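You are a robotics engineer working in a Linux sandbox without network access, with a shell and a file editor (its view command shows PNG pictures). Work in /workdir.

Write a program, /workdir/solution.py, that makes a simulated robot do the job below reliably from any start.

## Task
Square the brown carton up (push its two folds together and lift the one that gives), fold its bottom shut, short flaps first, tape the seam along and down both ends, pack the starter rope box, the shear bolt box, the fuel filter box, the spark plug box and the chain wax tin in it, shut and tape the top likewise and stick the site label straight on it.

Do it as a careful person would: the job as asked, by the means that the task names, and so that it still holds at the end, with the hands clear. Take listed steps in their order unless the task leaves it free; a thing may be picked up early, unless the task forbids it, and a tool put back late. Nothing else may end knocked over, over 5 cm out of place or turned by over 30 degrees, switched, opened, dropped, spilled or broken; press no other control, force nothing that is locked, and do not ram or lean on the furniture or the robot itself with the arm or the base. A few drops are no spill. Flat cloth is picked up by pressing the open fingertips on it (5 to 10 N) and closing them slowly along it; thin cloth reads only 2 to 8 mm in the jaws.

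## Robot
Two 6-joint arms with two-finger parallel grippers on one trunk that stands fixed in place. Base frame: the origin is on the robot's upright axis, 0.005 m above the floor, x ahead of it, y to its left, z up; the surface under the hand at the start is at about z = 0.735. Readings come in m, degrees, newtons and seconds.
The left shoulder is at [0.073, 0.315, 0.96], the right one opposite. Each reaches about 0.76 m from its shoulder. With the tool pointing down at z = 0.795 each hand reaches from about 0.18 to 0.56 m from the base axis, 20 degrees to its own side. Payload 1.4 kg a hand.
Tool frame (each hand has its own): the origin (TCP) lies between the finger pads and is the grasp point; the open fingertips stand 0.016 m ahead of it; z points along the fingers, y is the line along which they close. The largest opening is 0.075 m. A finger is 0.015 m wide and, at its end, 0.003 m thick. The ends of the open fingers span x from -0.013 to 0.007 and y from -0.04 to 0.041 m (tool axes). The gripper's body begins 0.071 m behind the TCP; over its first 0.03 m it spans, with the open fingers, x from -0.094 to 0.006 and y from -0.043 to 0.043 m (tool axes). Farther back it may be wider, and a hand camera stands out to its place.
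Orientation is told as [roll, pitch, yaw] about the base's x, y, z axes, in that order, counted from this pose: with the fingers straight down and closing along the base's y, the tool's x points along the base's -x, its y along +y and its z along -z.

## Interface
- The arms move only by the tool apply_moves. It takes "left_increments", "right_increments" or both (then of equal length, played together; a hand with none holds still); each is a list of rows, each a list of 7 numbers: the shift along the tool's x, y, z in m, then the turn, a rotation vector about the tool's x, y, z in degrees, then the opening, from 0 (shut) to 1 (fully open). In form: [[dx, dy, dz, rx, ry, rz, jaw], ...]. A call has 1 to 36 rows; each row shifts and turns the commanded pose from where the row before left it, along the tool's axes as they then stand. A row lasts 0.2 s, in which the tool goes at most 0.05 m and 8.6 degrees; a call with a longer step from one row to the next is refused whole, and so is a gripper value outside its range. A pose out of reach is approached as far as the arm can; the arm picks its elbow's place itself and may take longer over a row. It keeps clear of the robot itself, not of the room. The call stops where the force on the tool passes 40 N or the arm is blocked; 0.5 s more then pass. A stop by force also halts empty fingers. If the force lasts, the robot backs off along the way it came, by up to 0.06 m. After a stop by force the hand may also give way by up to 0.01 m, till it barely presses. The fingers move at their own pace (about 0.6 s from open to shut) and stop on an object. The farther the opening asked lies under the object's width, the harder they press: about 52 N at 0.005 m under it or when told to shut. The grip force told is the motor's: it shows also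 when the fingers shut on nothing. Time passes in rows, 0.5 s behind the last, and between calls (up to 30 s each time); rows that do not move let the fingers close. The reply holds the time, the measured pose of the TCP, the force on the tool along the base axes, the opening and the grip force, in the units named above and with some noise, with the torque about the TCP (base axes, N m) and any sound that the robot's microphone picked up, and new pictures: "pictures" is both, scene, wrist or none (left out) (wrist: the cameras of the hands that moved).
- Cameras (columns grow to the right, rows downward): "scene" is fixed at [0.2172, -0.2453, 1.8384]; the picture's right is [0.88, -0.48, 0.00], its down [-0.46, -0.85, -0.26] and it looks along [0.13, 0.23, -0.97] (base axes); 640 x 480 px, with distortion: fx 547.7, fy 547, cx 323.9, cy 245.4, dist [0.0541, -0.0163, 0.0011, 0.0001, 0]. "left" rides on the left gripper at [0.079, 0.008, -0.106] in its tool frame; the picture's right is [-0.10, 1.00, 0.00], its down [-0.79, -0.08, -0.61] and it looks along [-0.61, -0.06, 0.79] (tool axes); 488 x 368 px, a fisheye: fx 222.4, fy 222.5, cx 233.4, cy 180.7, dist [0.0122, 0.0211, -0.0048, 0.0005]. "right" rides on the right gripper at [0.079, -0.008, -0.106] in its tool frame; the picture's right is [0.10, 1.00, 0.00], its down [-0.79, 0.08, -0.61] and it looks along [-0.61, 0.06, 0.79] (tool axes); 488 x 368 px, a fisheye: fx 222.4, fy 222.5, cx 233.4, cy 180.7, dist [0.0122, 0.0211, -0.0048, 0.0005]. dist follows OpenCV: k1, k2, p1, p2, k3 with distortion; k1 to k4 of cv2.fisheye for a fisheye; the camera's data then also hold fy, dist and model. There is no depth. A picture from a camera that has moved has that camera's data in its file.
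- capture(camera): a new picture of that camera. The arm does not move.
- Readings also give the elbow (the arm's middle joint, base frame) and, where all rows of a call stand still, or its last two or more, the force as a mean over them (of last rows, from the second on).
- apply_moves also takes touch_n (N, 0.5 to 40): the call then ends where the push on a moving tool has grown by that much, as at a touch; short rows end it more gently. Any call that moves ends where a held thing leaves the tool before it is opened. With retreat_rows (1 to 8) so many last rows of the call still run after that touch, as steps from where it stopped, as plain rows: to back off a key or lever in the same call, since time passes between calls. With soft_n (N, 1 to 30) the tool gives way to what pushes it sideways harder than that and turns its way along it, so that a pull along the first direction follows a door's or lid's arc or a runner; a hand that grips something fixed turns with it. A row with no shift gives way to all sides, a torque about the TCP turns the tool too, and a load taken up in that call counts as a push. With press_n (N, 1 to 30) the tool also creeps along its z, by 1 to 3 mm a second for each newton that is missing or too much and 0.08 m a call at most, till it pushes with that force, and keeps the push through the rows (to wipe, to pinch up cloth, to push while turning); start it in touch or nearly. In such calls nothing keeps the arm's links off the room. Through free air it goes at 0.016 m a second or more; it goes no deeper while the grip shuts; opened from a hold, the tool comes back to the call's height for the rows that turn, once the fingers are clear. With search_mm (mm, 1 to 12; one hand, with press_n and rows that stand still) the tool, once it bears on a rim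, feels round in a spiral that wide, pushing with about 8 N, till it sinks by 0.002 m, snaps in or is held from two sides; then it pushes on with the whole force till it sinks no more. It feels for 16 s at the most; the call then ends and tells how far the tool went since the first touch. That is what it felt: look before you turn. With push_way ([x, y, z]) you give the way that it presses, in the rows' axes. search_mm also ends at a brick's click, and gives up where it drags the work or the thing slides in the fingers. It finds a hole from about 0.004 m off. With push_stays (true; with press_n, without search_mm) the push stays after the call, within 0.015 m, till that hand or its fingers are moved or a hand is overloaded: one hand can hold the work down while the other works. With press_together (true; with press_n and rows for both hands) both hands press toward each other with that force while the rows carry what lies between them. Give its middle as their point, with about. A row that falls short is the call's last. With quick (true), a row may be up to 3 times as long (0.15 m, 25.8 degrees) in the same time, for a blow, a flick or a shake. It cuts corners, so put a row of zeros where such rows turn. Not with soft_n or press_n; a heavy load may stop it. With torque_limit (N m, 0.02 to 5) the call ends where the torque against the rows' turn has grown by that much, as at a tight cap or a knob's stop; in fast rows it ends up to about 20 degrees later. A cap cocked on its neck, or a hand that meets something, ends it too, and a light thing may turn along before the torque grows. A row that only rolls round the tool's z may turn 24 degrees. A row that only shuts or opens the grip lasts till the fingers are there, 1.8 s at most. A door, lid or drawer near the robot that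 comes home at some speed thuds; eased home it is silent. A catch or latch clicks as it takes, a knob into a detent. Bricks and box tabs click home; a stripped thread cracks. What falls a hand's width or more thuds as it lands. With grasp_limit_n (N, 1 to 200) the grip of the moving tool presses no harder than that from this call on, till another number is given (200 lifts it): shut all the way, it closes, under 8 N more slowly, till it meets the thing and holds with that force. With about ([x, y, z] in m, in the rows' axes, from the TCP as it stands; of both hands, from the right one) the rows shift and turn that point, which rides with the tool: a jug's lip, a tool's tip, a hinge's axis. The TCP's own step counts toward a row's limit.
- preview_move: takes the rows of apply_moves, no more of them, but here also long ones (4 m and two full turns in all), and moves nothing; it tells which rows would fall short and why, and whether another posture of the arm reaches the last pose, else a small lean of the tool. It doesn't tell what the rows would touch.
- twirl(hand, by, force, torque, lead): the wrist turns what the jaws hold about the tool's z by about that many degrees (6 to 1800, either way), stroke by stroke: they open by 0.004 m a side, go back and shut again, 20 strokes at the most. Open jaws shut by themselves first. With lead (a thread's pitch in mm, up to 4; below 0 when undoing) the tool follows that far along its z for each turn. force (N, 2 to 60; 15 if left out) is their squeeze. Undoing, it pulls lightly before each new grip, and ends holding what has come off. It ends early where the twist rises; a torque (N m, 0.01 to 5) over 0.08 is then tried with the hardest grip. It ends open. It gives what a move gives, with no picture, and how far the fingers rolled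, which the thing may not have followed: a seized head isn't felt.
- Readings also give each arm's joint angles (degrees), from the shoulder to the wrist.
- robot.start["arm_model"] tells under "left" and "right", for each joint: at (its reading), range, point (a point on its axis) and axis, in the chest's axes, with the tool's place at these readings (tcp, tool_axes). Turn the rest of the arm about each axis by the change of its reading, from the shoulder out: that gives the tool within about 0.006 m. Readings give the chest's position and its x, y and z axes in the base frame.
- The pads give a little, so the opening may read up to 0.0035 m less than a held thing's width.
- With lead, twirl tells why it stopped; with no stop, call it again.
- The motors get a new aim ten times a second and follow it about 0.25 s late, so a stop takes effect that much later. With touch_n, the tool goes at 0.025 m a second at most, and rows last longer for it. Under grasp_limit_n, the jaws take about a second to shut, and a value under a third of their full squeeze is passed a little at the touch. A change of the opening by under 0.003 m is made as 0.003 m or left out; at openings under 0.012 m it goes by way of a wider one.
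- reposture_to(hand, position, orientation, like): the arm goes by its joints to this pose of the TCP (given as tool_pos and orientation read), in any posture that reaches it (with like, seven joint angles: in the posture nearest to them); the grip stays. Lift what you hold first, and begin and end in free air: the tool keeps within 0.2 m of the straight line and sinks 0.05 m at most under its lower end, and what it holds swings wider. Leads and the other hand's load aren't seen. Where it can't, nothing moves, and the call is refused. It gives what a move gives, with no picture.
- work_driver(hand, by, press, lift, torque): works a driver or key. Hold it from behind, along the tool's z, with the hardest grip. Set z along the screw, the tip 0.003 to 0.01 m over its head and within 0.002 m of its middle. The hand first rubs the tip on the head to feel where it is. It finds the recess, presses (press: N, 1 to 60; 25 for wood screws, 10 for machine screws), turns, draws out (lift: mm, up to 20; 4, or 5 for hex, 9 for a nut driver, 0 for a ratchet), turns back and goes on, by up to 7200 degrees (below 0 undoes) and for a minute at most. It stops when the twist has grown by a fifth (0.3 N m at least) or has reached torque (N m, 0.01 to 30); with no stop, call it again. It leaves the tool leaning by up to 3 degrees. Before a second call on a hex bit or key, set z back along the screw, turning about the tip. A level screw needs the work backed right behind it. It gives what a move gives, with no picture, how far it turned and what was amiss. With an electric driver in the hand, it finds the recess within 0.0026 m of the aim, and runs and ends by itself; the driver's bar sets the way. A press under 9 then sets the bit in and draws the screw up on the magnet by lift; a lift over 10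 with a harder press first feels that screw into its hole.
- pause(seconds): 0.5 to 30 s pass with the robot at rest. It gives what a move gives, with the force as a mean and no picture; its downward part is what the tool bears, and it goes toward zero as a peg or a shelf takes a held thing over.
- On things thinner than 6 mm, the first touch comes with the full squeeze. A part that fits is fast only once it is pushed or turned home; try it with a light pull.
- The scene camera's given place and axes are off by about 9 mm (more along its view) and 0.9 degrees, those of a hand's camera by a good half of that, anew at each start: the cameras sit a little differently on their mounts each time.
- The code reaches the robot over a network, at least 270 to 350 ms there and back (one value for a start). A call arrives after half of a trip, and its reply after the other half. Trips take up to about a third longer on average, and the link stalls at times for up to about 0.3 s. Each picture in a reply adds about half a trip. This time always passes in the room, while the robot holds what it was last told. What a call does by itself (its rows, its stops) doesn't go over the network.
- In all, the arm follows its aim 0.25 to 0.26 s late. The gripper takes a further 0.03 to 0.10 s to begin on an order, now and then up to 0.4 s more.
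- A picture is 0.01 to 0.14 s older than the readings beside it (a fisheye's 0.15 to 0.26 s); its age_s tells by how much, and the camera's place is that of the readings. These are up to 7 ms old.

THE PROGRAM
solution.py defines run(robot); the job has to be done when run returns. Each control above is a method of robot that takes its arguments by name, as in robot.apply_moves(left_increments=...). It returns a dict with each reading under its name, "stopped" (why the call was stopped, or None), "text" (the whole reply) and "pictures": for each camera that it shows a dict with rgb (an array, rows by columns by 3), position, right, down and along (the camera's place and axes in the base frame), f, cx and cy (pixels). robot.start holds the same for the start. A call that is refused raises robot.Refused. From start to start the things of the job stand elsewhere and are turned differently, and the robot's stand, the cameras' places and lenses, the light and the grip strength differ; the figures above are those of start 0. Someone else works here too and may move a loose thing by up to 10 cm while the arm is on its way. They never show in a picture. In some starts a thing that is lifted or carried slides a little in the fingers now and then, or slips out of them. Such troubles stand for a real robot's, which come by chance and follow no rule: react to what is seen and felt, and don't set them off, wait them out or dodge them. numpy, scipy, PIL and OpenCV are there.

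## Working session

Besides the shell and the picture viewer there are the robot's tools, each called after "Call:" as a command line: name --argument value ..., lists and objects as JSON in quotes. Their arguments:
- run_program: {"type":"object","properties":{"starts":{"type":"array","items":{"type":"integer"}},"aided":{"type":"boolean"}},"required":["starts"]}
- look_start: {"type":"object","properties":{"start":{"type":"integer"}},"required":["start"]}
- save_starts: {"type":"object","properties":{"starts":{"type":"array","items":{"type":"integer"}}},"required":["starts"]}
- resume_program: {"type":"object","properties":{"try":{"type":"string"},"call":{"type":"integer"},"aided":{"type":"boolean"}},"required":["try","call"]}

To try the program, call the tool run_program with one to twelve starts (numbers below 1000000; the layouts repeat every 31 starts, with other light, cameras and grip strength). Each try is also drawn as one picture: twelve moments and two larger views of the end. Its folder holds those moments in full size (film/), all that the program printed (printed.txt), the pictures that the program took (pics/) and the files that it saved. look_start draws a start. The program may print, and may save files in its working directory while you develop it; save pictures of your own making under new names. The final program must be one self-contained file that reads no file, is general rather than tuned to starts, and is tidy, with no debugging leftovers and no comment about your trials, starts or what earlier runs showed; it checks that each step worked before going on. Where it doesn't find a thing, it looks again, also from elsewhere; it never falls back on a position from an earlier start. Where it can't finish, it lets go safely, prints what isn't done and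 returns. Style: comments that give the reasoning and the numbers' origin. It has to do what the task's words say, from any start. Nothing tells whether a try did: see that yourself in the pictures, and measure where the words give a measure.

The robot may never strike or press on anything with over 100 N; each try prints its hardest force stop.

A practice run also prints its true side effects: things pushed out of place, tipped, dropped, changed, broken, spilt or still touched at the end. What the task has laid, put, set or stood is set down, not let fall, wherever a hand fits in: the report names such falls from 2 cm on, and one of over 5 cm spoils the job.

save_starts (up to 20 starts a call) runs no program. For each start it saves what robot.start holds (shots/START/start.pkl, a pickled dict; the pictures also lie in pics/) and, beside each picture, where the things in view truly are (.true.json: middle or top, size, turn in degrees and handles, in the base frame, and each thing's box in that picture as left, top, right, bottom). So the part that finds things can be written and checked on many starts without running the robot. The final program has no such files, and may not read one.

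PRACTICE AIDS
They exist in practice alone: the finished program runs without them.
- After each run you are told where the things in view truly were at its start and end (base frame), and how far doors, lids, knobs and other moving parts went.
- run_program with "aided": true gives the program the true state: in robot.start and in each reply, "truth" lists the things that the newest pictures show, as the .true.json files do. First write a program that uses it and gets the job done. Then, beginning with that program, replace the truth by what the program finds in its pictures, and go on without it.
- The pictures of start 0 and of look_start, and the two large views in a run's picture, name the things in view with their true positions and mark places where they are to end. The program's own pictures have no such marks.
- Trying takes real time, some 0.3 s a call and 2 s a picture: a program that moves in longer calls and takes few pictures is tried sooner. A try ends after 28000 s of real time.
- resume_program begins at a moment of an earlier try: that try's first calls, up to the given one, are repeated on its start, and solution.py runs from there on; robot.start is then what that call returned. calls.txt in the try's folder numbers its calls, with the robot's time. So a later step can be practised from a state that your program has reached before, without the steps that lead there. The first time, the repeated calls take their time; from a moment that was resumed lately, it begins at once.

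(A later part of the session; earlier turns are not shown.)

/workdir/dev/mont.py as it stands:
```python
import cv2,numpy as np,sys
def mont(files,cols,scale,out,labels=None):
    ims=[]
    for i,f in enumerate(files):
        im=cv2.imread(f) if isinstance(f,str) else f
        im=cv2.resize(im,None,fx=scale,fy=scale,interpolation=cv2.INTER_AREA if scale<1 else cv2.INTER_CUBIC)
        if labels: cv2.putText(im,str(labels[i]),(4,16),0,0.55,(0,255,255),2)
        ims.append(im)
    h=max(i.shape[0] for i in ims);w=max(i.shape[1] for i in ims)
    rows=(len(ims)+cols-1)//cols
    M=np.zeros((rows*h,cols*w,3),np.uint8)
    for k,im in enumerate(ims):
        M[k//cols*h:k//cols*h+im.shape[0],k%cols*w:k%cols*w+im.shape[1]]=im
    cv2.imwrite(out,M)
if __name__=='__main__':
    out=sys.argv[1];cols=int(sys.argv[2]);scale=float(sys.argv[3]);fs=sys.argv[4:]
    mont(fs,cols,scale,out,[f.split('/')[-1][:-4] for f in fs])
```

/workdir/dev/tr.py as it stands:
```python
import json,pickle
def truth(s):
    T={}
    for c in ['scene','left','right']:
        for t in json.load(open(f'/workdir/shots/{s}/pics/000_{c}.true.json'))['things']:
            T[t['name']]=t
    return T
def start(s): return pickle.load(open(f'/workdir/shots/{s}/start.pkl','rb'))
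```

```bash
cd /workdir; cat src/e_sight.py dev/env.py dev/x_survey.py dev/cal/chk.py
```

```text
# ---------------------------------------------------------------- finding things in pictures

# Colours with the table taken as neutral grey of brightness 1: the hue and how far it may be off,
# the least and greatest saturation, and the least brightness.
COLOURS = {"card": (31, 7, 0.25, 0.6, 0.35), "tape": (29, 9, 0.55, 1, 0.35),
           "blue": (220, 20, 0.22, 1, 0.6), "red": (0, 11, 0.28, 1, 0.5),
           "green": (124, 30, 0.22, 1, 0.4), "yellow": (47, 8, 0.36, 1, 0.6),
           "orange": (20, 7, 0.36, 1, 0.6), "gun": (14, 24, 0.45, 1, 0.45),
           "white": (0, 360, -1, 0.16, 1.3), "table": (0, 360, -1, 0.09, 0.62)}


def ramp(value, width):
    return np.clip(value / width, -1, 1)


def sample(image, pixels):
    """An image's values at pixels of any shape; zero outside."""
    grid = np.float32(pixels).reshape(len(pixels), -1, 2)
    values = cv2.remap(image, grid, None, cv2.INTER_LINEAR)
    return values.reshape(pixels.shape[:-1] + image.shape[2:])


def rims(faces, count=6):
    """Points round each face, close enough together for a fisheye's bent lines."""
    shares = (np.arange(count) / count)[:, None]
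    points = faces[:, :, None] + (np.roll(faces, -1, 1) - faces)[:, :, None] * shares
    return points.reshape(len(faces), -1, 3)


def silhouette(view, faces):
    mask = np.zeros(view.rgb.shape[:2], np.uint8)
    points = apply(view.inverse, rims(faces))
    for outline in view.pixels(points[points[..., 2].max(1) > 0]):
        cv2.fillPoly(mask, [np.int32(outline * 16)], 1, shift=4)
    return mask


def unhidden(view):
    """1 where a picture shows the room, 0 where it shows the robot or the lens's rim."""
    rows, columns = view.rgb.shape[:2]
    hidden = np.uint8(norm(np.dstack(np.meshgrid(range(columns), range(rows))) - view.centre)
                      > 1.08 * view.focal[0])
    for arm, (_, gap) in view.states.items():
        q = view.joints(arm)
        wedge = np.array([[a[i - 1], a[i], b[i], b[i - 1]] for a, b in zip(FINGER, FINGER[1:])
                          for i in range(4)]) + gap / 2 * Y
        hidden |= silhouette(view, apply(arm.links(q)[-1],
                                         np.vstack([wedge, wedge * [1, -1, 1], PALM])))
        balls = moved(view.inverse, arm_balls(arm, q, gap))
        for ball in balls[(balls[:, 3] > 0.01) & (balls[:, 2] > balls[:, 3])]:
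            size = view.focal[0] * np.arcsin(ball[3] / norm(ball[:3]))
            cv2.circle(hidden, np.int32(view.pixels(ball[:3])).tolist(), int(size), 1, -1)
    return 1 - cv2.dilate(hidden, np.ones((9, 9)))


def balance(views):
    """Learn the table's colour in one camera: the bluish grey among all that is seen at its height."""
    ground = np.mgrid[0.3:0.62:0.01, -0.45:0.45:0.01, 0.74:0.741].reshape(3, -1).T
    shown = np.vstack([sample(view.rgb * unhidden(view)[..., None], view.project(ground))
                       for view in views]).astype(float)
    shown = shown[shown.min(1) > 50]
    warmth = (shown[:, 0] - shown[:, 2]) / shown.sum(1)
    low, high = np.percentile(warmth, [8, 40])
    return np.median(shown[(warmth > low) & (warmth < high)], axis=0)


def evidence(view, colour):
    """For each pixel: 1 if it has the colour, -1 if not, 0 if that can't be told."""
    if not view.maps:
        view.maps["hsv"] = cv2.cvtColor(np.float32(view.rgb / view.arm.grey), cv2.COLOR_RGB2HSV)
        view.maps["unhidden"] = unhidden(view)
    if colour not in view.maps:
        hue, saturation, value = np.moveaxis(view.maps["hsv"], -1, 0)
        middle, off, least, most, bright = COLOURS[colour]
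        found = np.min([ramp(off - np.abs(wrap(hue - middle)), 3), ramp(value - bright, 0.15),
                        ramp(saturation - least, 0.1)], axis=0)
        pale = ramp(most + 0.04 * (most == 1) - saturation, 0.04)
        # What is too deep a brown for card may be tape on it as well as the roll beside it.
        found = np.minimum(found, np.maximum(pale, 0) if colour == "card" else pale)
        # Closing wipes out print and slits.
        found = cv2.morphologyEx(np.float32(found), cv2.MORPH_CLOSE, np.ones((5, 5)))
        view.maps[colour] = found * view.maps["unhidden"]
    return view.maps[colour]


CELL = 0.005
GROUND = np.dstack(np.mgrid[0.05:0.95:CELL, -0.85:0.85:CELL])


def from_above(views, colour, height):
    """What the views say of a colour on a level plane; only what lies in it shows alike in all."""
    plane = np.dstack([GROUND, np.full(GROUND.shape[:2], height)])
    said = np.array([sample(evidence(view, colour), view.project(plane))
                     / norm(plane - view.pose[:3, 3]) ** 2 for view in views])
    return np.float32(said.sum(0) / (np.abs(said).sum(0) + 0.3))


def likely_places(plan, faces, yaws):
    """(score, x, y, yaw) for each yaw, best first: where the faces, seen from above, lie on the
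    colour and have none of it round them."""
    reach = int(norm(faces[..., :2]).max() / CELL) + 4
    places = []
    for yaw in yaws:
        inside = np.zeros((2 * reach + 1,) * 2, np.float32)
        for face in apply(turn(Z, yaw), faces):
            cv2.fillPoly(inside, [np.int32((face[:, 1::-1] / CELL + reach) * 16)], 1, shift=4)
        around = cv2.dilate(inside, np.ones((7, 7))) - inside
        score = cv2.filter2D(plan, -1, inside / inside.sum() - around / around.sum(),
                             borderType=cv2.BORDER_CONSTANT) / 2
        places.append((score.max(), *GROUND.reshape(-1, 2)[score.argmax()], yaw))
    return sorted(places, reverse=True)


def outline_misses(view, colour, faces, reach):
    """Along a model's outline: which of its rim points show, their outward normals and lengths in
    the picture, and how far out (in pixels; nan if nowhere near) the colour ends there."""
    ends = view.project(rims(faces, 12))
    middles = ends[:, 1::2].reshape(-1, 2)
    along = (np.roll(ends[:, ::2], -1, 1) - ends[:, ::2]).reshape(-1, 2)
    normals = unit(along[:, ::-1] * [1, -1])
    mask, found = np.float32(silhouette(view, faces)), evidence(view, colour)
    sides = sample(mask, middles - 1.5 * normals) - sample(mask, middles + 1.5 * normals)
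    shows = np.flatnonzero((np.abs(sides) > 0.6) & (sample(view.maps["unhidden"], middles) > 0))
    if not len(shows):
        return shows, np.zeros((0, 2)), np.zeros(0), np.zeros(0)
    normals = normals[shows] * np.sign(sides[shows, None])
    steps = np.arange(-reach - 3, reach + 3.1, 0.5)
    profile = sample(found, middles[shows, None] + steps[:, None] * normals[:, None])
    runs = cv2.blur(profile, (5, 1))
    inner, outer = runs[:, 3:-9], -runs[:, 9:-3]
    edge = (inner + outer) * (np.minimum(inner, outer) > 0.25)
    best = (edge * (1 - 0.25 * (steps[6:-6] / max(reach, 8)) ** 2)).argmax(1)
    misses = np.where(edge.max(1) > 0, steps[6:-6][best], np.nan)
    return shows, normals, np.minimum(norm(along[shows]), 25), misses


Fit = namedtuple("Fit", "values match shown doubt")


def fit(views, model, values, doubt, reaches=(14, 10, 7, 5, 4, 3, 3)):
    """Adjust a model's values until its outlines lie on the colours' edges in all the views.

    model(values) gives {colour: faces}. match is the share of the outline that lies within two
    pixels of an edge, shown the outline's length in pixels, doubt what is left of the first doubt.
    """
    first, doubt = np.array(values, float), np.array(doubt, float)
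    values = first.copy()
    for reach in reaches:
        parts = model(values)
        varied = [model(values + change) for change in np.diag(doubt * 1e-3)]
        normal, slope = np.eye(len(values)), (first - values) / doubt
        matched = shown = 0.0
        for colour, faces in parts.items():
            points = np.array([rims(each[colour], 12)[:, 1::2].reshape(-1, 3)
                               for each in [parts] + varied])
            for view in views:
                shows, normals, lengths, misses = outline_misses(view, colour, faces, reach)
                pixels = view.project(points[:, shows])
                effect = ((pixels[1:] - pixels[0]) * normals).sum(-1) / 1e-3
                # About every 20 pixels of outline count as one measurement good to a pixel.
                weights = np.nan_to_num(lengths / 20 / (1 + (2.5 * misses / reach) ** 2))
                normal += effect * weights @ effect.T
                slope += effect @ (weights * np.nan_to_num(misses))
                matched += lengths[np.abs(misses) <= 2].sum()
                shown += lengths.sum()
        values += np.linalg.solve(normal, slope) * doubt
    return Fit(values, matched / max(shown, 1), shown, np.sqrt(np.diag(inv(normal))) * doubt)
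# exec'd by offline scripts: loads src + helpers
import sys,glob,pickle,time,os,json
sys.path.insert(0,'/workdir/dev')
for _f in sorted(glob.glob('/workdir/src/*.py')): exec(compile(open(_f).read(),_f,'exec'))
from tr import truth,start
from mont import mont
np.set_printoptions(precision=3,suppress=True,linewidth=200)
def load_survey(s,cal=True):
    d=glob.glob('/workdir/runs/042_start%d'%s)[0];st,A=pickle.load(open(d+'/survey.pkl','rb'));arms={}
    for n,a in A.items():
        arms[n]=Arm(n,start(s));arms[n].__dict__.update(a)
    views=[]
    for x in st:
        v=View.__new__(View);v.__dict__.update(x);v.arm=arms[x['arm']];v.states={arms[n]:q for n,q in x['states'].items()};views.append(v)
    arms=list(arms.values())
    if cal:
        for a,(z,m,sh,cl) in zip(arms,pickle.load(open(d+'/cal.pkl','rb'))): a.zero_error=z;a.mount=m;a.shoulder=sh;a.cloud=cl
    for v in views: v.place()
    for a in arms: a.grey=balance([v for v in views if v.arm is a])
    return views,arms,d
def drawpoly(im,v,P,col,k=1,closed=True):
    P=np.asarray(P,float);Q=np.vstack([np.linspace(a,b,8) for a,b in zip(P,np.roll(P,-1,0))]);uv=v.pixels(apply(inv(v.pose),Q))
    cv2.polylines(im,[np.int32(((uv+.5)*k-.5)*16)],True,col,1,cv2.LINE_AA,4)
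def big(v,k): return cv2.resize(v.rgb[...,::-1],None,fx=k,fy=k,interpolation=cv2.INTER_CUBIC)

def outline(im,v,faces,col=(255,0,255)):
    cv2.drawContours(im,cv2.findContours(silhouette(v,faces),cv2.RETR_LIST,cv2.CHAIN_APPROX_NONE)[0],-1,col,1)
import pickle
def run(robot):
    rig=Rig(robot);views=[]
    for q in SURVEY:
        rig.swing({a:[q] for a in rig.arms},gap=0);views+=rig.look()
    st=[dict(v.__dict__,arm=v.arm.name,states={a.name:s for a,s in v.states.items()}) for v in views]
    pickle.dump((st,{a.name:{k:x for k,x in a.__dict__.items() if k not in('aim','load')} for a in rig.arms}),open('survey.pkl','wb'))
exec(open('/workdir/dev/env.py').read())
def measure(s,views,show=True):
    T=truth(s);E=[];P=[]
    for n,(col,(a,b,c)) in list(GOODS.items())+[('site label',('white',(.076,.114,.0002)))]:
        F=prism(circle(0,0,a/2) if 'tin' in n else rectangle(-a/2,a/2,-b/2,b/2),-c/2,c/2);t=T[n];x0=[*t['centre'],t['yaw']];t0=time.time()
        f=fit(views,lambda x:{col:apply(placed(*x),F)},x0,[.03,.03,.03,20]);E.append(f.values-x0);P.append(x0[:3])
        if show: print(s,col,((f.values-x0)*[1e3,1e3,1e3,1]).round(1),'%.2f %d %.1fs'%(f.match,f.shown,time.time()-t0),end=' |')
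    print()
if __name__=='__main__':
  ims=[]
  for s in (2,6,14,20,24,29):
    views,arms,d=load_survey(s);measure(s,views)
    if s in(2,29):
        for i in (10,14,15): v=views[i];im=big(v,1);cv2.drawContours(im,cv2.findContours(cv2.dilate(v.maps['unhidden'],np.ones((9,9))),cv2.RETR_LIST,cv2.CHAIN_APPROX_NONE)[0],-1,(0,255,255),1);ims.append(im[::-1,::-1].copy())
        ims.append(cv2.resize(np.uint8(127+127*np.dstack([from_above(views,c,.74) for c in('table','table','card')]))[::-1,::-1],(488,368)))
  mont(ims,4,1,'/workdir/v/a.png',['']*12)
```

```bash
cd /workdir; cat dev/lib1.py; for n in 7 8 9; do echo "#### e$n"; cat dev/e$n.py; done; cat dev/sm.py dev/lay.py dev/b.sh dev/mont.py dev/tr.py
```

```text
import time, pickle
import numpy as np, cv2
from scipy.spatial.transform import Rotation as Rot
np.set_printoptions(precision=3,suppress=True,linewidth=200)
DOWN=np.diag([-1.,1.,-1.]); X,Y,Z=np.eye(3); SIDE={'left':1,'right':-1}
def rpy2R(o): return Rot.from_euler('xyz',o,degrees=True).as_matrix()@DOWN
def unit(v): v=np.asarray(v,float); return v/np.linalg.norm(v)
def rot(ax,deg): return Rot.from_rotvec(unit(ax)*np.radians(deg)).as_matrix()
def frame(z,x):
    z=unit(z); x=np.asarray(x,float); x=unit(x-z*(x@z)); return np.column_stack([x,np.cross(z,x),z])
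def cs(d): return np.cos(np.radians(d))
def sn(d): return np.sin(np.radians(d))
def ik(h,p,R):
    w=np.asarray(p)-R@[.044,0,.1664]-[.06,.3*SIDE[h],.96]; phi=np.degrees(np.arctan2(w[1],w[0]))
    M=rot(Z,-phi)@R; th=np.degrees(np.arctan2(M[0,2],M[2,2]))%360; a=np.degrees(np.arcsin(-M[1,2])); b=np.degrees(np.arctan2(M[1,0],M[1,1]))
    r=np.hypot(w[0],w[1])-.02-.0738*sn(th); z=w[2]-.0738*cs(th); d=np.hypot(r,z)
    e=np.degrees(np.arccos(np.clip((d*d-.264**2-.2522**2)/(2*.264*.2522),-1,1)))
    q2=np.degrees(np.arctan2(r,z)-np.arctan2(.2522*sn(e),.264+.2522*cs(e))); q4=e+13.76; s=-SIDE[h]
    q=np.array([s*phi,q2,q4,th-q2-q4,90+s*a,s*b])
    m=np.minimum(q-[-148,-88,2,-88,2,-118],[173,118,175,88,178,118]-q); m[2]=min(m[2],(.5162-d)*1000)
    return q,m.min()
def fk(h,q):
    s=-SIDE[h]; R=rot(Z,s*q[0]); o=np.array([.06,.3*SIDE[h],.96]); P=[o]; A=[s*Z]; p=o+R@[.02,0,0]; th=0
    for a,l in((q[1],.264),(q[2]-13.76,.2522),(q[3]+13.76,.0738)):
        P.append(p); A.append(R@Y); th+=a; p=p+R@[l*sn(th),0,l*cs(th)]
    R=R@rot(Y,th); P+=[p,p]; A.append(s*R@X); R=R@rot(X,s*(q[4]-90)); A.append(s*R@Z); R=R@rot(Z,s*q[5])
    return p+R@[.044,0,.1664],R,np.array(P),np.array(A)
KP=np.array([80,80,80,10,10,10.])
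def push(h,pose,F,at=(0,0,.012),F2=(0,0,0),at2=(0,0,0)):
    p,R,j=pose; q,m=ik(h,p,R); _,_,P,A=fk(h,q); m<0 and log('  !!push',h,p,q.round(),round(m)); tau=np.einsum('ij,ij->i',A,np.cross(p+R@at-P,F)+np.cross(p+R@at2-P,F2))
    return (*fk(h,q+np.degrees(tau/KP))[:2],j)
DATA=[]
LOG=None
def log(*a):
    global LOG
    if LOG is None: LOG=open('log.txt','w')
    print(*a,file=LOG,flush=True)
class Bot:
    def __init__(s,robot):
        s.r=robot; s.last=robot.start; s.cmd={}; s.T={}; s.n=0
        if 'left_tool_pos' not in s.last: s.last=robot.pause(seconds=.5); s.n+=1
        for h in SIDE: s.cmd[h]=(*s.pose(h),min(1,s.last[h+'_finger_gap']/0.075) if s.last[h+'_gripper_force']<5 else 0)
        s.note(robot.start)
    def resume(s,run,n):
        import glob
        D=pickle.load(open(glob.glob('/workdir/runs/%s*/data.pkl'%run)[0],'rb'))
        for i,(tag,cmd,r) in enumerate(D):
            k=tag[0] if isinstance(tag,tuple) else i+1
            if k<=n: s.cmd=dict(cmd); s.note(r); DATA.append(((k,''),cmd,r))
        s.note(s.r.start); s.n+=n
    def note(s,r):
        s.seen={t['name'].replace('brown carton ',''):t for t in r.get('truth',[])}; s.T.update(s.seen)
    def pose(s,h): return np.array(s.last[h+'_tool_pos']),rpy2R(s.last[h+'_orientation'])
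    def angles(s): return ' '.join('%s=%d'%(''.join(w[0] for w in n.split()),t['now']) for n,t in sorted(s.seen.items()) if 'now' in t)+' in=%s %s'%(s.T['inside']['top'],s.T['inside']['yaw']) if s.T else ''
    def jump(s,h,p,R):
        s.last=s.r.reposture_to(hand=h,position=[float(x) for x in p],orientation=[float(x) for x in Rot.from_matrix(R@DOWN).as_euler('xyz',degrees=True)]); s.n+=1; s.cmd[h]=(np.array(p),R,s.cmd[h][2]); log('#%d jump t=%.0f'%(s.n,s.last['t']),h,s.pose(h)[0]-p)
    def look(s,c='scene'):
        r=s.r.capture(camera=c); s.n+=1; s.note(r); log('  #%d look'%s.n,c,s.angles()); return r['pictures'][c]
    def go(s,step=0.03,turn=7,tag='',**k):
        W={h:k.pop(h) for h in SIDE if h in k}; W={h:(w if isinstance(w,list) else [w]) for h,w in W.items()}
        rows={h:[] for h in W}; poses={h:[] for h in W}; cur=dict(s.cmd)
        for i in range(max(map(len,W.values()))):
            T={h:tuple(c if x is None else x for x,c in zip(w[min(i,len(w)-1)],cur[h])) for h,w in W.items()}; n=1
            for h,(p,R,j) in T.items():
                n=max(n,int(np.ceil(np.linalg.norm(p-cur[h][0])/step)),int(np.ceil(np.degrees(Rot.from_matrix(cur[h][1].T@R).magnitude())/turn)))
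            for h,(p,R,j) in T.items():
                p=np.array(p,float); p0,Rc,_=cur[h]; rv=Rot.from_matrix(Rc.T@R).as_rotvec()/n
                for m in range(n):
                    rows[h].append([float(x) for x in [*(Rc.T@(p-p0)/n),*np.degrees(rv),j]]); Rc=Rc@Rot.from_rotvec(rv).as_matrix()
                    poses[h].append((p0+(p-p0)*(m+1)/n,Rc,j))
                cur[h]=(p,R,j)
        for h in W:
            ms=[ik(h,p,R) for p,R,j in poses[h]]; i=int(np.argmin([m[1] for m in ms]))
            if ms[i][1]<1: log('  !!IK',h,tag,i,len(ms),poses[h][i][0],ms[i][0].round(),round(ms[i][1]))
        N=len(rows[h])
        for a in range(0,N,36):
            e=min(N,a+36); kk=dict(k)
            if e<N: kk.pop('pictures',None)
            s.last=s.r.apply_moves(**{h+'_increments':rows[h][a:e] for h in W},**kk); s.n+=1
            sh=[int(v.split()[1].strip(',')) for n,v in s.last.items() if 'out of reach' in n]
            for h in W: s.cmd[h]=poses[h][(a+min(sh) if sh else e)-1]
            if s.last['stopped'] or sh: break
        s.note(s.last); DATA.append(((s.n,tag),dict(s.cmd),{a:v for a,v in s.last.items() if a not in('pictures','text')})); pickle.dump(DATA,open('data.pkl','wb'))
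        txt='#%d %s t=%.0f'%(s.n,tag,s.last['t'])
        for h in W:
            p,R=s.pose(h); txt+=' |%s p%s e%s %.1fd F%s g%.3f'%(h[0],p,((p-s.cmd[h][0])*1000).round().astype(int),np.degrees(Rot.from_matrix(R@s.cmd[h][1].T).magnitude()),np.round(s.last[h+'_force']).astype(int),s.last[h+'_finger_gap'])
        odd={a:v for a,v in s.last.items() if not a.startswith(('left_','right_','chest','left joints','right joints')) and a not in('t','text','truth','pictures','stops so far') and not a.startswith('stopped ') and v}
        log(txt,odd or '',s.angles() if 'pictures' in k else '')
        if s.last['stopped']:
            for h in W: s.cmd[h]=(*s.pose(h),s.cmd[h][2])
        return s.last
def tip(p,R,j,off=(0,0,.016)): return (np.asarray(p)-R@off,R,j)
ROLLER=np.array([.142,-.051,0]); GP=np.array([-.05,-.0176,0]); BETA=36; RG=rot(Y,-BETA)@DOWN; COM=np.array([.015,-.005,0])
def gun(c,n,t,al,F=0,W=4.3,T=0):
    Zg=np.cross(t,n); Xg=rot(Zg,-al)@n; G=np.column_stack([Xg,np.cross(Zg,Xg),Zg]); pose=(c+G@(GP-ROLLER),G@RG,0)
    return push('right',pose,F*n+T*t,RG.T@(ROLLER-GP),W*Z,RG.T@(COM-GP))
def camat(h,pos,target,up,low=0):
    s=SIDE[h]; a=unit([-.61,-.06*s,.79]); C=frame(a,[-.79,-.08*s,-.61])@rot(Y,-low); R=frame(np.array(target)-pos,up)@C.T
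    return (np.array(pos)-R@[.079,.008*s,-.106],R,1)
def jpath(h,a,b):
    qa,qb=ik(h,*a[:2])[0],ik(h,*b[:2])[0]; n=int(abs(qb-qa).max()/5)+1
    return [(*fk(h,qa+(qb-qa)*k/n)[:2],b[2]) for k in range(n+1)]
def viewpose(h,pos,target,zmin=.78):
    s=SIDE[h]; best=None
    for yaw in range(-130,131,10):
        for pitch in range(-20,111,10):
            for roll in (-30,0,30):
                R=rot(Z,yaw)@rot(Y,-pitch)@rot(Z,roll)@DOWN; p=np.array(pos)-R@[.079,.008*s,-.106]; d=R.T@unit(np.array(target)-pos)
                sc=min(ik(h,p,R)[1],10)*5-np.degrees(np.arccos(d@unit([-.15,0,1])))-abs(roll)*.2
                if p[2]>zmin and (best is None or sc>best[0]): best=(sc,p,R)
    return best[1],best[2],0
#### e7
def run(robot):
    b=Bot(robot); I=b.T['inside']; yaw=I['yaw']; z0=b.T['chain wax tin']['foot_top_z'][0]
    u=rot(Z,yaw)@X; v=np.cross(Z,u); A=np.array([*I['top'][:2],z0])+.045*v-.11*u; Rz=rot(Z,yaw+90)
    def L(uu,z,lean,f=0,dn=0): return push('left',tip(A+uu*u+z*Z,Rz@rot(X,-lean)@rot(Y,-20)@DOWN,0),f*u-dn*Z,(0,0,.016))
    def Rr(uu,z,lean,f=0): return push('right',tip(A+uu*u+z*Z,Rz@rot(X,lean)@rot(Y,-20)@DOWN,0),-f*unit(uu*u+z*Z),(0,0,.008))
    def ang():
        w=[t['now'] for n,t in b.seen.items() if n.endswith('wall')][0]; return min(w,180-w)
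    b.go(left=L(-.02,.1,45),right=Rr(.385,.1,0),tag='above')
    b.go(left=L(-.015,-.005,45),right=Rr(.385,-.008,0),tag='near',step=.015)
    b.go(left=L(0,0,45,6,3),right=Rr(.372,-.006,0,7),step=.012,turn=4,tag='sq')
    b.go(left=L(0,0,45,6,8),right=Rr(.36,.09,-8,9),step=.012,turn=4,tag='raise',pictures='scene')
    for f in (15,18,21,24,27,30):
        b.go(left=L(0,0,45,f*.6,f*.7),right=[Rr(.36,.09,-8,f)]*3,step=.006,turn=2,tag='f%d'%f,pictures='scene')
        if ang()>4: break
    for th in (60,80,95,105):
        b.go(left=L(0,0,52,3,8),right=Rr(.23+.15*cs(th),.15*sn(th)-.02,-12,3),step=.01,turn=3,tag='th%d'%th,pictures='scene')
#### e8
def run(robot):
    b=Bot(robot); b.resume('018',12); yaw=-86; z0=.734
    u=rot(Z,yaw)@X; v=np.cross(Z,u); A=np.array([.472,.053,z0])+.045*v-.11*u; Rz=rot(Z,yaw+90)
    def L(uu,z,lean,f=0,dn=0): return push('left',tip(A+uu*u+z*Z,Rz@rot(X,-lean)@rot(Y,-20)@DOWN,0),f*u-dn*Z,(0,0,.016))
    def Rr(th,lean,f=0,dn=0,low=.02): return push('right',tip(A+(.225+.15*cs(th))*u+(.15*sn(th)-low)*Z,Rz@rot(X,lean)@rot(Y,-35)@DOWN,0),-f*u-dn*Z,(0,0,.008))
    for th in (95,80,65,50,40): b.go(right=Rr(th,-5),step=.005,turn=3,tag='rel%d'%th,pictures='scene')
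    b.go(left=L(0,0,58,3,5),right=[Rr(th,-12,2.5,1.5) for th in (60,80,100)],step=.008,turn=3,tag='again',pictures='scene')
    b.go(right=[Rr(th,-20,2.5,2,.015) for th in (110,120)],step=.008,turn=3,tag='120',pictures='scene')
    b.go(right=[Rr(th,-20,2.5,3,.015) for th in (130,)],step=.008,turn=3,tag='130',pictures='scene')
    for th in (110,95,80,65,50): b.go(right=Rr(th,-10),step=.005,turn=3,tag='rel%d'%th,pictures='scene')
#### e9
def run(robot):
    b=Bot(robot); b.resume('019',25); yaw=-89; z0=.734
    u=rot(Z,yaw)@X; v=np.cross(Z,u); c=np.array([.466,.043,z0+.079])+.045*v+.005*u; Rz=rot(Z,yaw+90)
    def H(h,c,pitch,out=0,f=0,lean=45):
        s=SIDE[h]; return push(h,tip(c-s*(.116+out)*u,Rz@rot(Y,-pitch)@rot(X,-s*lean)@DOWN,0),s*f*u,(0,0,.016))
    def both(*a,**k): return {h:H(h,*a,**k) for h in SIDE}
    p,R,_=b.cmd['left']
    b.go(left=(p+.07*Z-.01*u,R,0))
    g=c-.025*v
    b.go(**both(g,60,.03),tag='beside',pictures='scene')
    b.go(**both(g,60,0,5),step=.008,tag='grip',pictures='scene')
    for pitch,x,z in ((50,.48,.11),(30,.47,.15),(10,.46,.18),(-5,.45,.19),(-18,.45,.185),(-18,.45,.145)):
        g=np.array([x,.02,z0+z]); b.go(**both(g,pitch,0,5),step=.012,turn=4,tag='p%d'%pitch,pictures='scene')
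    b.go(**both(g,-18,.03),step=.008,tag='free',pictures='scene')
    b.go(**both(g+.05*Z,0,.05),step=.02,tag='free',pictures='both')
    for n,t in b.seen.items(): 'wall' in n and log(t)
# montage of the scene pictures of a run, cropped round a base-frame point
import sys,glob,os;sys.path.insert(0,'/workdir/dev')
from cam import *
from mont import mont
import argparse
a=argparse.ArgumentParser();a.add_argument('-r');a.add_argument('-c',default='scene');a.add_argument('-f',type=int,default=1);a.add_argument('-t',type=int,default=9999);a.add_argument('-p',default='.42,0,.82');a.add_argument('-w',type=float,default=.62);a.add_argument('-n',type=int,default=4);a.add_argument('-s',type=int,default=380);a.add_argument('-e',type=int,default=1);a.add_argument('-l',type=int,default=99);a.add_argument('-o',default='a')
a=a.parse_args();R=sorted(glob.glob('/workdir/runs/'+(a.r or '')+'*'))[-1]
fs=[f[:-4] for c in a.c.split(',') for f in glob.glob(R+'/pics/*_'+c+'.png') if a.f<=int(os.path.basename(f).split('_')[0])<=a.t];fs=sorted(fs)[::a.e][-a.l:];ims=[]
for f in fs:
    c=load(f);im=c['rgb'][...,::-1]
    if 'scene' in f:
        P=np.array(eval(a.p));uv=proj(c,P);w=a.w*c['f']/np.linalg.norm(P-c['position']);k=a.s/w
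        im=cv2.warpAffine(im,np.array([[k,0,a.s/2-k*uv[0]],[0,k,a.s*.375-k*uv[1]]]),(a.s,int(a.s*.75)),flags=cv2.INTER_CUBIC)
    else: im=cv2.resize(im[::-1,::-1],(a.s,int(a.s*.75)),interpolation=cv2.INTER_AREA if a.s<488 else cv2.INTER_CUBIC)
    ims.append(im)
mont(ims,a.n,1,'/workdir/v/%s.png'%a.o,[os.path.basename(f) for f in fs])
import sys;sys.path.insert(0,'/workdir/dev')
from cam import *; from tr import *; from mont import mont
ims=[]
for s in range(int(sys.argv[1]),int(sys.argv[2])):
    c=load(f'/workdir/shots/{s}/pics/000_scene'); res=.004
    im=ortho(c,[0,0,.74],[0,-1,0],[1,0,0],(-.72,.72),(0,1.0),res,0)
    for y in(.3,-.3):
        p=(int((.72-y)/res),int(.94/res)); cv2.circle(im,p,3,(0,0,255),-1); cv2.circle(im,p,int(.5/res),(0,0,255),1)
    ims.append(im)
mont(ims,5,1,'/workdir/v/a.png',[str(s) for s in range(int(sys.argv[1]),int(sys.argv[2]))])
cd /workdir; cat dev/lib1.py dev/$1.py > solution.py; python3 dev/dry.py ${2:-27}
import cv2,numpy as np,sys
def mont(files,cols,scale,out,labels=None):
    ims=[]
    for i,f in enumerate(files):
        im=cv2.imread(f) if isinstance(f,str) else f
        im=cv2.resize(im,None,fx=scale,fy=scale,interpolation=cv2.INTER_AREA if scale<1 else cv2.INTER_CUBIC)
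        if labels: cv2.putText(im,str(labels[i]),(4,16),0,0.55,(0,255,255),2)
        ims.append(im)
    h=max(i.shape[0] for i in ims);w=max(i.shape[1] for i in ims)
    rows=(len(ims)+cols-1)//cols
    M=np.zeros((rows*h,cols*w,3),np.uint8)
    for k,im in enumerate(ims):
        M[k//cols*h:k//cols*h+im.shape[0],k%cols*w:k%cols*w+im.shape[1]]=im
    cv2.imwrite(out,M)
if __name__=='__main__':
    out=sys.argv[1];cols=int(sys.argv[2]);scale=float(sys.argv[3]);fs=sys.argv[4:]
    mont(fs,cols,scale,out,[f.split('/')[-1][:-4] for f in fs])
import json,pickle
def truth(s):
    T={}
    for c in ['scene','left','right']:
        for t in json.load(open(f'/workdir/shots/{s}/pics/000_{c}.true.json'))['things']:
            T[t['name']]=t
    return T
def start(s): return pickle.load(open(f'/workdir/shots/{s}/start.pkl','rb'))
```

View /workdir/start0/pics/000_scene.png

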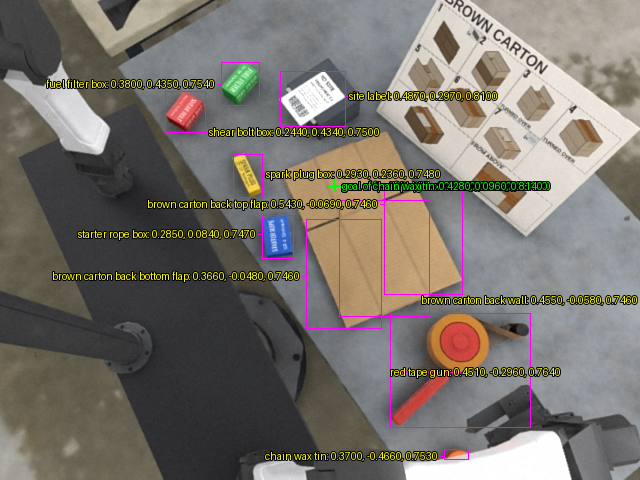

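```bash
cd /workdir; for n in 10 11 12 15 18 19 20 21; do echo "#### e$n"; cat dev/e$n.py; done; python3 dev/lay.py 0 15; cp v/a.png v/lay0.png; python3 dev/lay.py 15 31; cp v/a.png v/lay1.png
```

```text
#### e10
def run(robot):
    b=Bot(robot); b.resume('020',36); yaw=-93; z0=.734
    u=rot(Z,yaw)@X; v=np.cross(Z,u); c=np.array([.452,.0225,z0+.174]); Rz=rot(Z,yaw+90)
    def H(h,d,z,pitch=20,f=0):
        s=SIDE[h]; return push(h,tip(c-s*(.11-d)*u+z*Z,Rz@rot(Z,-s*85)@rot(Y,-pitch)@DOWN,0,(.007,0,.016)),-f*Z,(0,0,.016))
    def both(*a,**k): return {h:H(h,*a,**k) for h in SIDE}
    b.go(**both(-.06,.08,30),tag='beside',pictures='scene')
    for d,z in ((0,.06),(.03,.05),(.045,.02),(.045,0),(.045,.04),(.03,.08),(.045,.0),(.04,-.025),(.045,.0),(.045,.06),(.045,0),(.035,-.05),(.045,-.02),(.045,.03),(.0,.13)):
        b.go(**both(d,z,25),step=.008,tag='d%.3f z%.3f'%(d,z),pictures='scene')
#### e11
def run(robot):
    b=Bot(robot); b.resume('021',52); yaw=-93; z0=.734
    u=rot(Z,yaw)@X; v=np.cross(Z,u); c=np.array([.45,.023,z0+.174]); Rz=rot(Z,yaw+90)
    def H(h,a,r,pitch=20,f=0):
        s=SIDE[h]; i=s*u; e=sn(a)*i+cs(a)*Z; n=cs(a)*i-sn(a)*Z
        return push(h,tip(c-.11*i+r*e-.004*n,Rz@rot(Z,-s*85)@rot(Y,-pitch)@DOWN,0,(.007,0,.016)),f*n,(0,0,.016))
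    def both(*a,**k): return {h:H(h,*a,**k) for h in SIDE}
    b.go(**both(45,.075,25))
    for a,p,f in ((90,25,3),(120,22,4),(140,20,4),(155,15,5),(170,10,5),(130,20,0),(90,25,0),(50,25,0)):
        b.go(**both(a,.055,p,f),step=.008,tag='a%d'%a,pictures='scene')
    b.go(**both(-20,.11,30),pictures='scene')
    b.go(left=(np.array([.35,.33,1.02]),rot(Z,-30)@rot(Y,-30)@DOWN,0))
    def P(c,turn,z,j): R=rot(Z,turn); return tip(c+R@(-.077*v)+z*Z,R@rot(Z,87)@rot(Y,-15)@DOWN,j)
    b.go(right=[P(c,0,.1,.5),P(c,0,.045,.5)],step=.015); b.go(right=P(c,0,.045,0))
    c2=np.array([.485,-.06,c[2]])
    b.go(right=[P(c+(c2-c)*k,-70*k,.05,0) for k in (.2,.4,.6,.8,1)],step=.01,turn=4,pictures='scene')
    b.go(right=[P(c2,-70,.05,.5)]*4+[P(c2,-70,.11,.5)],pictures='scene')
    for n,t in b.seen.items(): 'wall' in n and log(t)
#### e12
def run(robot):
    b=Bot(robot); b.resume('022',63); yaw=-93; z0=.734
    u=rot(Z,yaw)@X; v=np.cross(Z,u); c=np.array([.45,.023,z0+.174]); Rz=rot(Z,yaw+90)
    def P(c,turn,z,j): R=rot(Z,turn); return tip(c+R@(-.077*v+.02*u)+z*Z,R@rot(Z,87)@rot(Y,-35)@DOWN,j)
    b.go(right=[P(c,0,.1,.5),P(c,0,.045,.5)],step=.015); b.go(right=P(c,0,.045,0))
    c2=np.array([.475,-.06,c[2]])
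    b.go(right=[P(c+(c2-c)*k,-70*k,.05,0) for k in (.2,.4,.6,.8,1)],step=.01,turn=4,pictures='scene')
    b.go(right=[P(c2,-70,.05,.5)]*4+[P(c2,-70,.11,.5)],pictures='scene')
    b.go(right=(np.array([.38,-.27,1.04]),rot(Z,70)@rot(Y,-45)@DOWN,0),pictures='scene')
    for n,t in b.seen.items(): 'wall' in n and log(t)
#### e15
def run(robot):
    b=Bot(robot); b.resume('023',68); z0=.734
    t=-rot(Z,18)@X; w=rot(Z,18)@Y; c=np.array([.4725,-.0515,z0+.1775])
    def H(h,d,z,pitch=45,fh=0,fv=0,along=0,j=0):
        s=SIDE[h]; i=-s*w
        return push(h,tip(c+along*t-d*i+z*Z,rot(Z,-s*70)@rot(Y,-pitch)@DOWN,j,(.0,0,.016)),fh*i-fv*Z,(0,0,.016))
    def both(*a,**k): return {h:H(h,*a,**k) for h in SIDE}
    def tips(): log('   tips',[((b.pose(h)[0]+.016*b.pose(h)[1][:,2]-c)@np.column_stack([t,w,Z])) for h in SIDE])
    for h in SIDE: b.jump(h,*b.cmd[h][:2])
    b.go(**both(.115,.06,40))
    for d,z,fh,fv in ((.085,.058,2,0),(.075,.058,5,0),(.065,.056,7,.5),(.052,.05,8,1.5),(.04,.04,7,3),(.03,.026,4,5),(.024,.006,1,8),(.022,-.004,0,10)):
        b.go(**both(d,z,40,fh,fv),step=.008,tag='d%.3f'%d,pictures='scene'); tips()
#### e18
def run(robot):
    b=Bot(robot); b.resume('033',102); z0=.734
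    t=-rot(Z,13)@X; w=rot(Z,13)@Y; c=np.array([.462,-.052,z0+.1775])
    s=c+.012*w; N=(None,None,None)
    def H(h,d,z,pitch=45,fh=0,fv=0,along=0,j=0,x=0):
        s=SIDE[h]; i=-s*w
        return push(h,tip(c+along*t-d*i+z*Z,rot(Z,-s*60)@rot(Y,-pitch)@DOWN,j,(x,0,.016)),fh*i-fv*Z,(0,0,.016))
    def G(tag,*P): b.go(right=list(P),left=N,step=.008,tag=tag,pictures='both'); g=b.T['red tape gun']; log('   ',g['centre'],g['yaw'],g.get('tilt'),g.get('foot_top_z'),[n for n in b.seen if 'tape' in n and 'gun' not in n])
    b.go(left=[H('left',.06,.06,55,0,0,-.03),H('left',.04,.01,55,0,0,-.03),H('left',.04,.004,55,0,14,-.03)],step=.012)
    G('over',gun(s+.01*w+.01*t+.08*Z,-Z,t,-50,0),gun(s-.15*t+.08*Z,-Z,t,-45,0),gun(s-.145*t-.04*Z,-Z,t,-45,0))
    G('press',*[gun(s-.126*t-.04*Z,t,Z,-135,6)]*3)
    G('up',gun(s-.126*t-.005*Z,t,Z,-135,6,T=2))
    G('off',gun(s-.14*t+.03*Z,t,Z,-135,0,T=2))
#### e19
def run(robot):
    b=Bot(robot); b.resume('034',108); z0=.734
    t=-rot(Z,12)@X; w=rot(Z,12)@Y; c=np.array([.456,-.054,z0+.1775])
    s=c+.008*w; N=(None,None,None); tg=-rot(Z,16)@X
    def H(h,d,z,pitch=45,fh=0,fv=0,along=0,j=0,x=0):
        s=SIDE[h]; i=-s*w
        return push(h,tip(c+along*t-d*i+z*Z,rot(Z,-s*65)@rot(Y,-pitch)@DOWN,j,(x,0,.016)),fh*i-fv*Z,(0,0,.016))
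    def G(tag,*P): b.go(right=list(P),left=N,step=.008,tag=tag,pictures='both'); g=b.T['red tape gun']; log('   ',g['centre'],g['yaw'],g.get('tilt'),g.get('foot_top_z'),[n for n in b.seen if 'tape' in n and 'gun' not in n])
    G('press',gun(s-.135*t+.075*Z-.012*w,-Z,tg,-45,0),gun(s-.098*t+.072*Z-.014*w,-Z,tg,-45,0),gun(s-.098*t+.04*Z-.005*w,-Z,tg,-45,5),gun(s-.098*t+.016*Z,-Z,tg,-45,10),gun(s-.098*t+.016*Z,-Z,tg,-45,17))
    b.go(left=[H('left',.04,.02,55,0,0,-.03),H('left',.08,.08,55,0,0,-.03),camat('left',c+.28*w+.18*Z+.06*t,c,Z,25)],step=.015,pictures='both')
    G('pull',gun(s-.0*t+.016*Z+.002*w,-Z,tg,-45,17,T=3))
    G('pull',gun(s+.095*t+.016*Z+.004*w,-Z,tg,-55,17,T=3))
#### e20
def run(robot):
    b=Bot(robot); b.resume('035',111); z0=.734
    t=-rot(Z,12)@X; w=rot(Z,12)@Y; c=np.array([.456,-.054,z0+.1775])
    s=c+.012*w; N=(None,None,None); tg=-rot(Z,15)@X
    def H(h,d,z,pitch=45,fh=0,fv=0,along=0,j=0,x=0):
        s=SIDE[h]; i=-s*w
        return push(h,tip(c+along*t-d*i+z*Z,rot(Z,-s*70)@rot(Y,-pitch)@DOWN,j,(x,0,.016)),fh*i-fv*Z,(0,0,.016))
    def G(tag,*P): b.go(right=list(P),left=N,step=.006,turn=3,tag=tag,pictures='both'); g=b.T['red tape gun']; log('   ',g['centre'],g['yaw'],g.get('tilt'),g.get('foot_top_z'),[n for n in b.seen if 'tape' in n and 'gun' not in n])
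    G('pull',gun(s+.03*t+.016*Z,-Z,tg,-55,12,T=3))
    b.go(left=[H('left',.06,.07,40,0,0,-.05),H('left',.03,.02,40,0,0,-.05),H('left',.03,.004,40,0,12,-.05)],step=.015)
    G('pull',gun(s+.105*t+.016*Z,-Z,tg,-60,7,T=3))
    G('corner',*[gun(s+.114*t+.012*(cs(a)*Z+sn(a)*t),-cs(a)*Z-sn(a)*tg,cs(a)*tg-sn(a)*Z,-60+a,5,T=2) for a in (30,60,90)],gun(s+.126*t-.05*Z,-tg,-Z,30,5,T=2))
    for al in (45,58,70): G('tilt%d'%al,gun(s+.126*t-.05*Z,-tg,-Z,al,5,T=2))
    G('away',gun(s+.17*t-.05*Z,-tg,-Z,70,0,T=2))
#### e21
def run(robot):
    b=Bot(robot); b.resume('036',119); z0=.734
    t=-rot(Z,14)@X; w=rot(Z,14)@Y; c=np.array([.464,-.057,z0+.1775])
    R=rot(Z,-65)@rot(Y,-42)@DOWN
    b.go(left=[(np.array([.495,.015,.96]),R,0),(np.array([.47,.1,1.02]),R,0)],step=.015)
    b.go(right=[gun(c+.16*t+.05*Z,-Z,t,-45),gun(c+.08*Z-.12*w,-Z,t,-55)])
    b.go(left=viewpose('left',[.26,.1,.95],[.35,-.085,.88],.97),step=.03,pictures='both')
    b.go(left=[(np.array([.47,.15,1.04]),R,0),viewpose('left',[.65,.1,.93],[.575,-.03,.88],.95)],step=.03,pictures='both')
```

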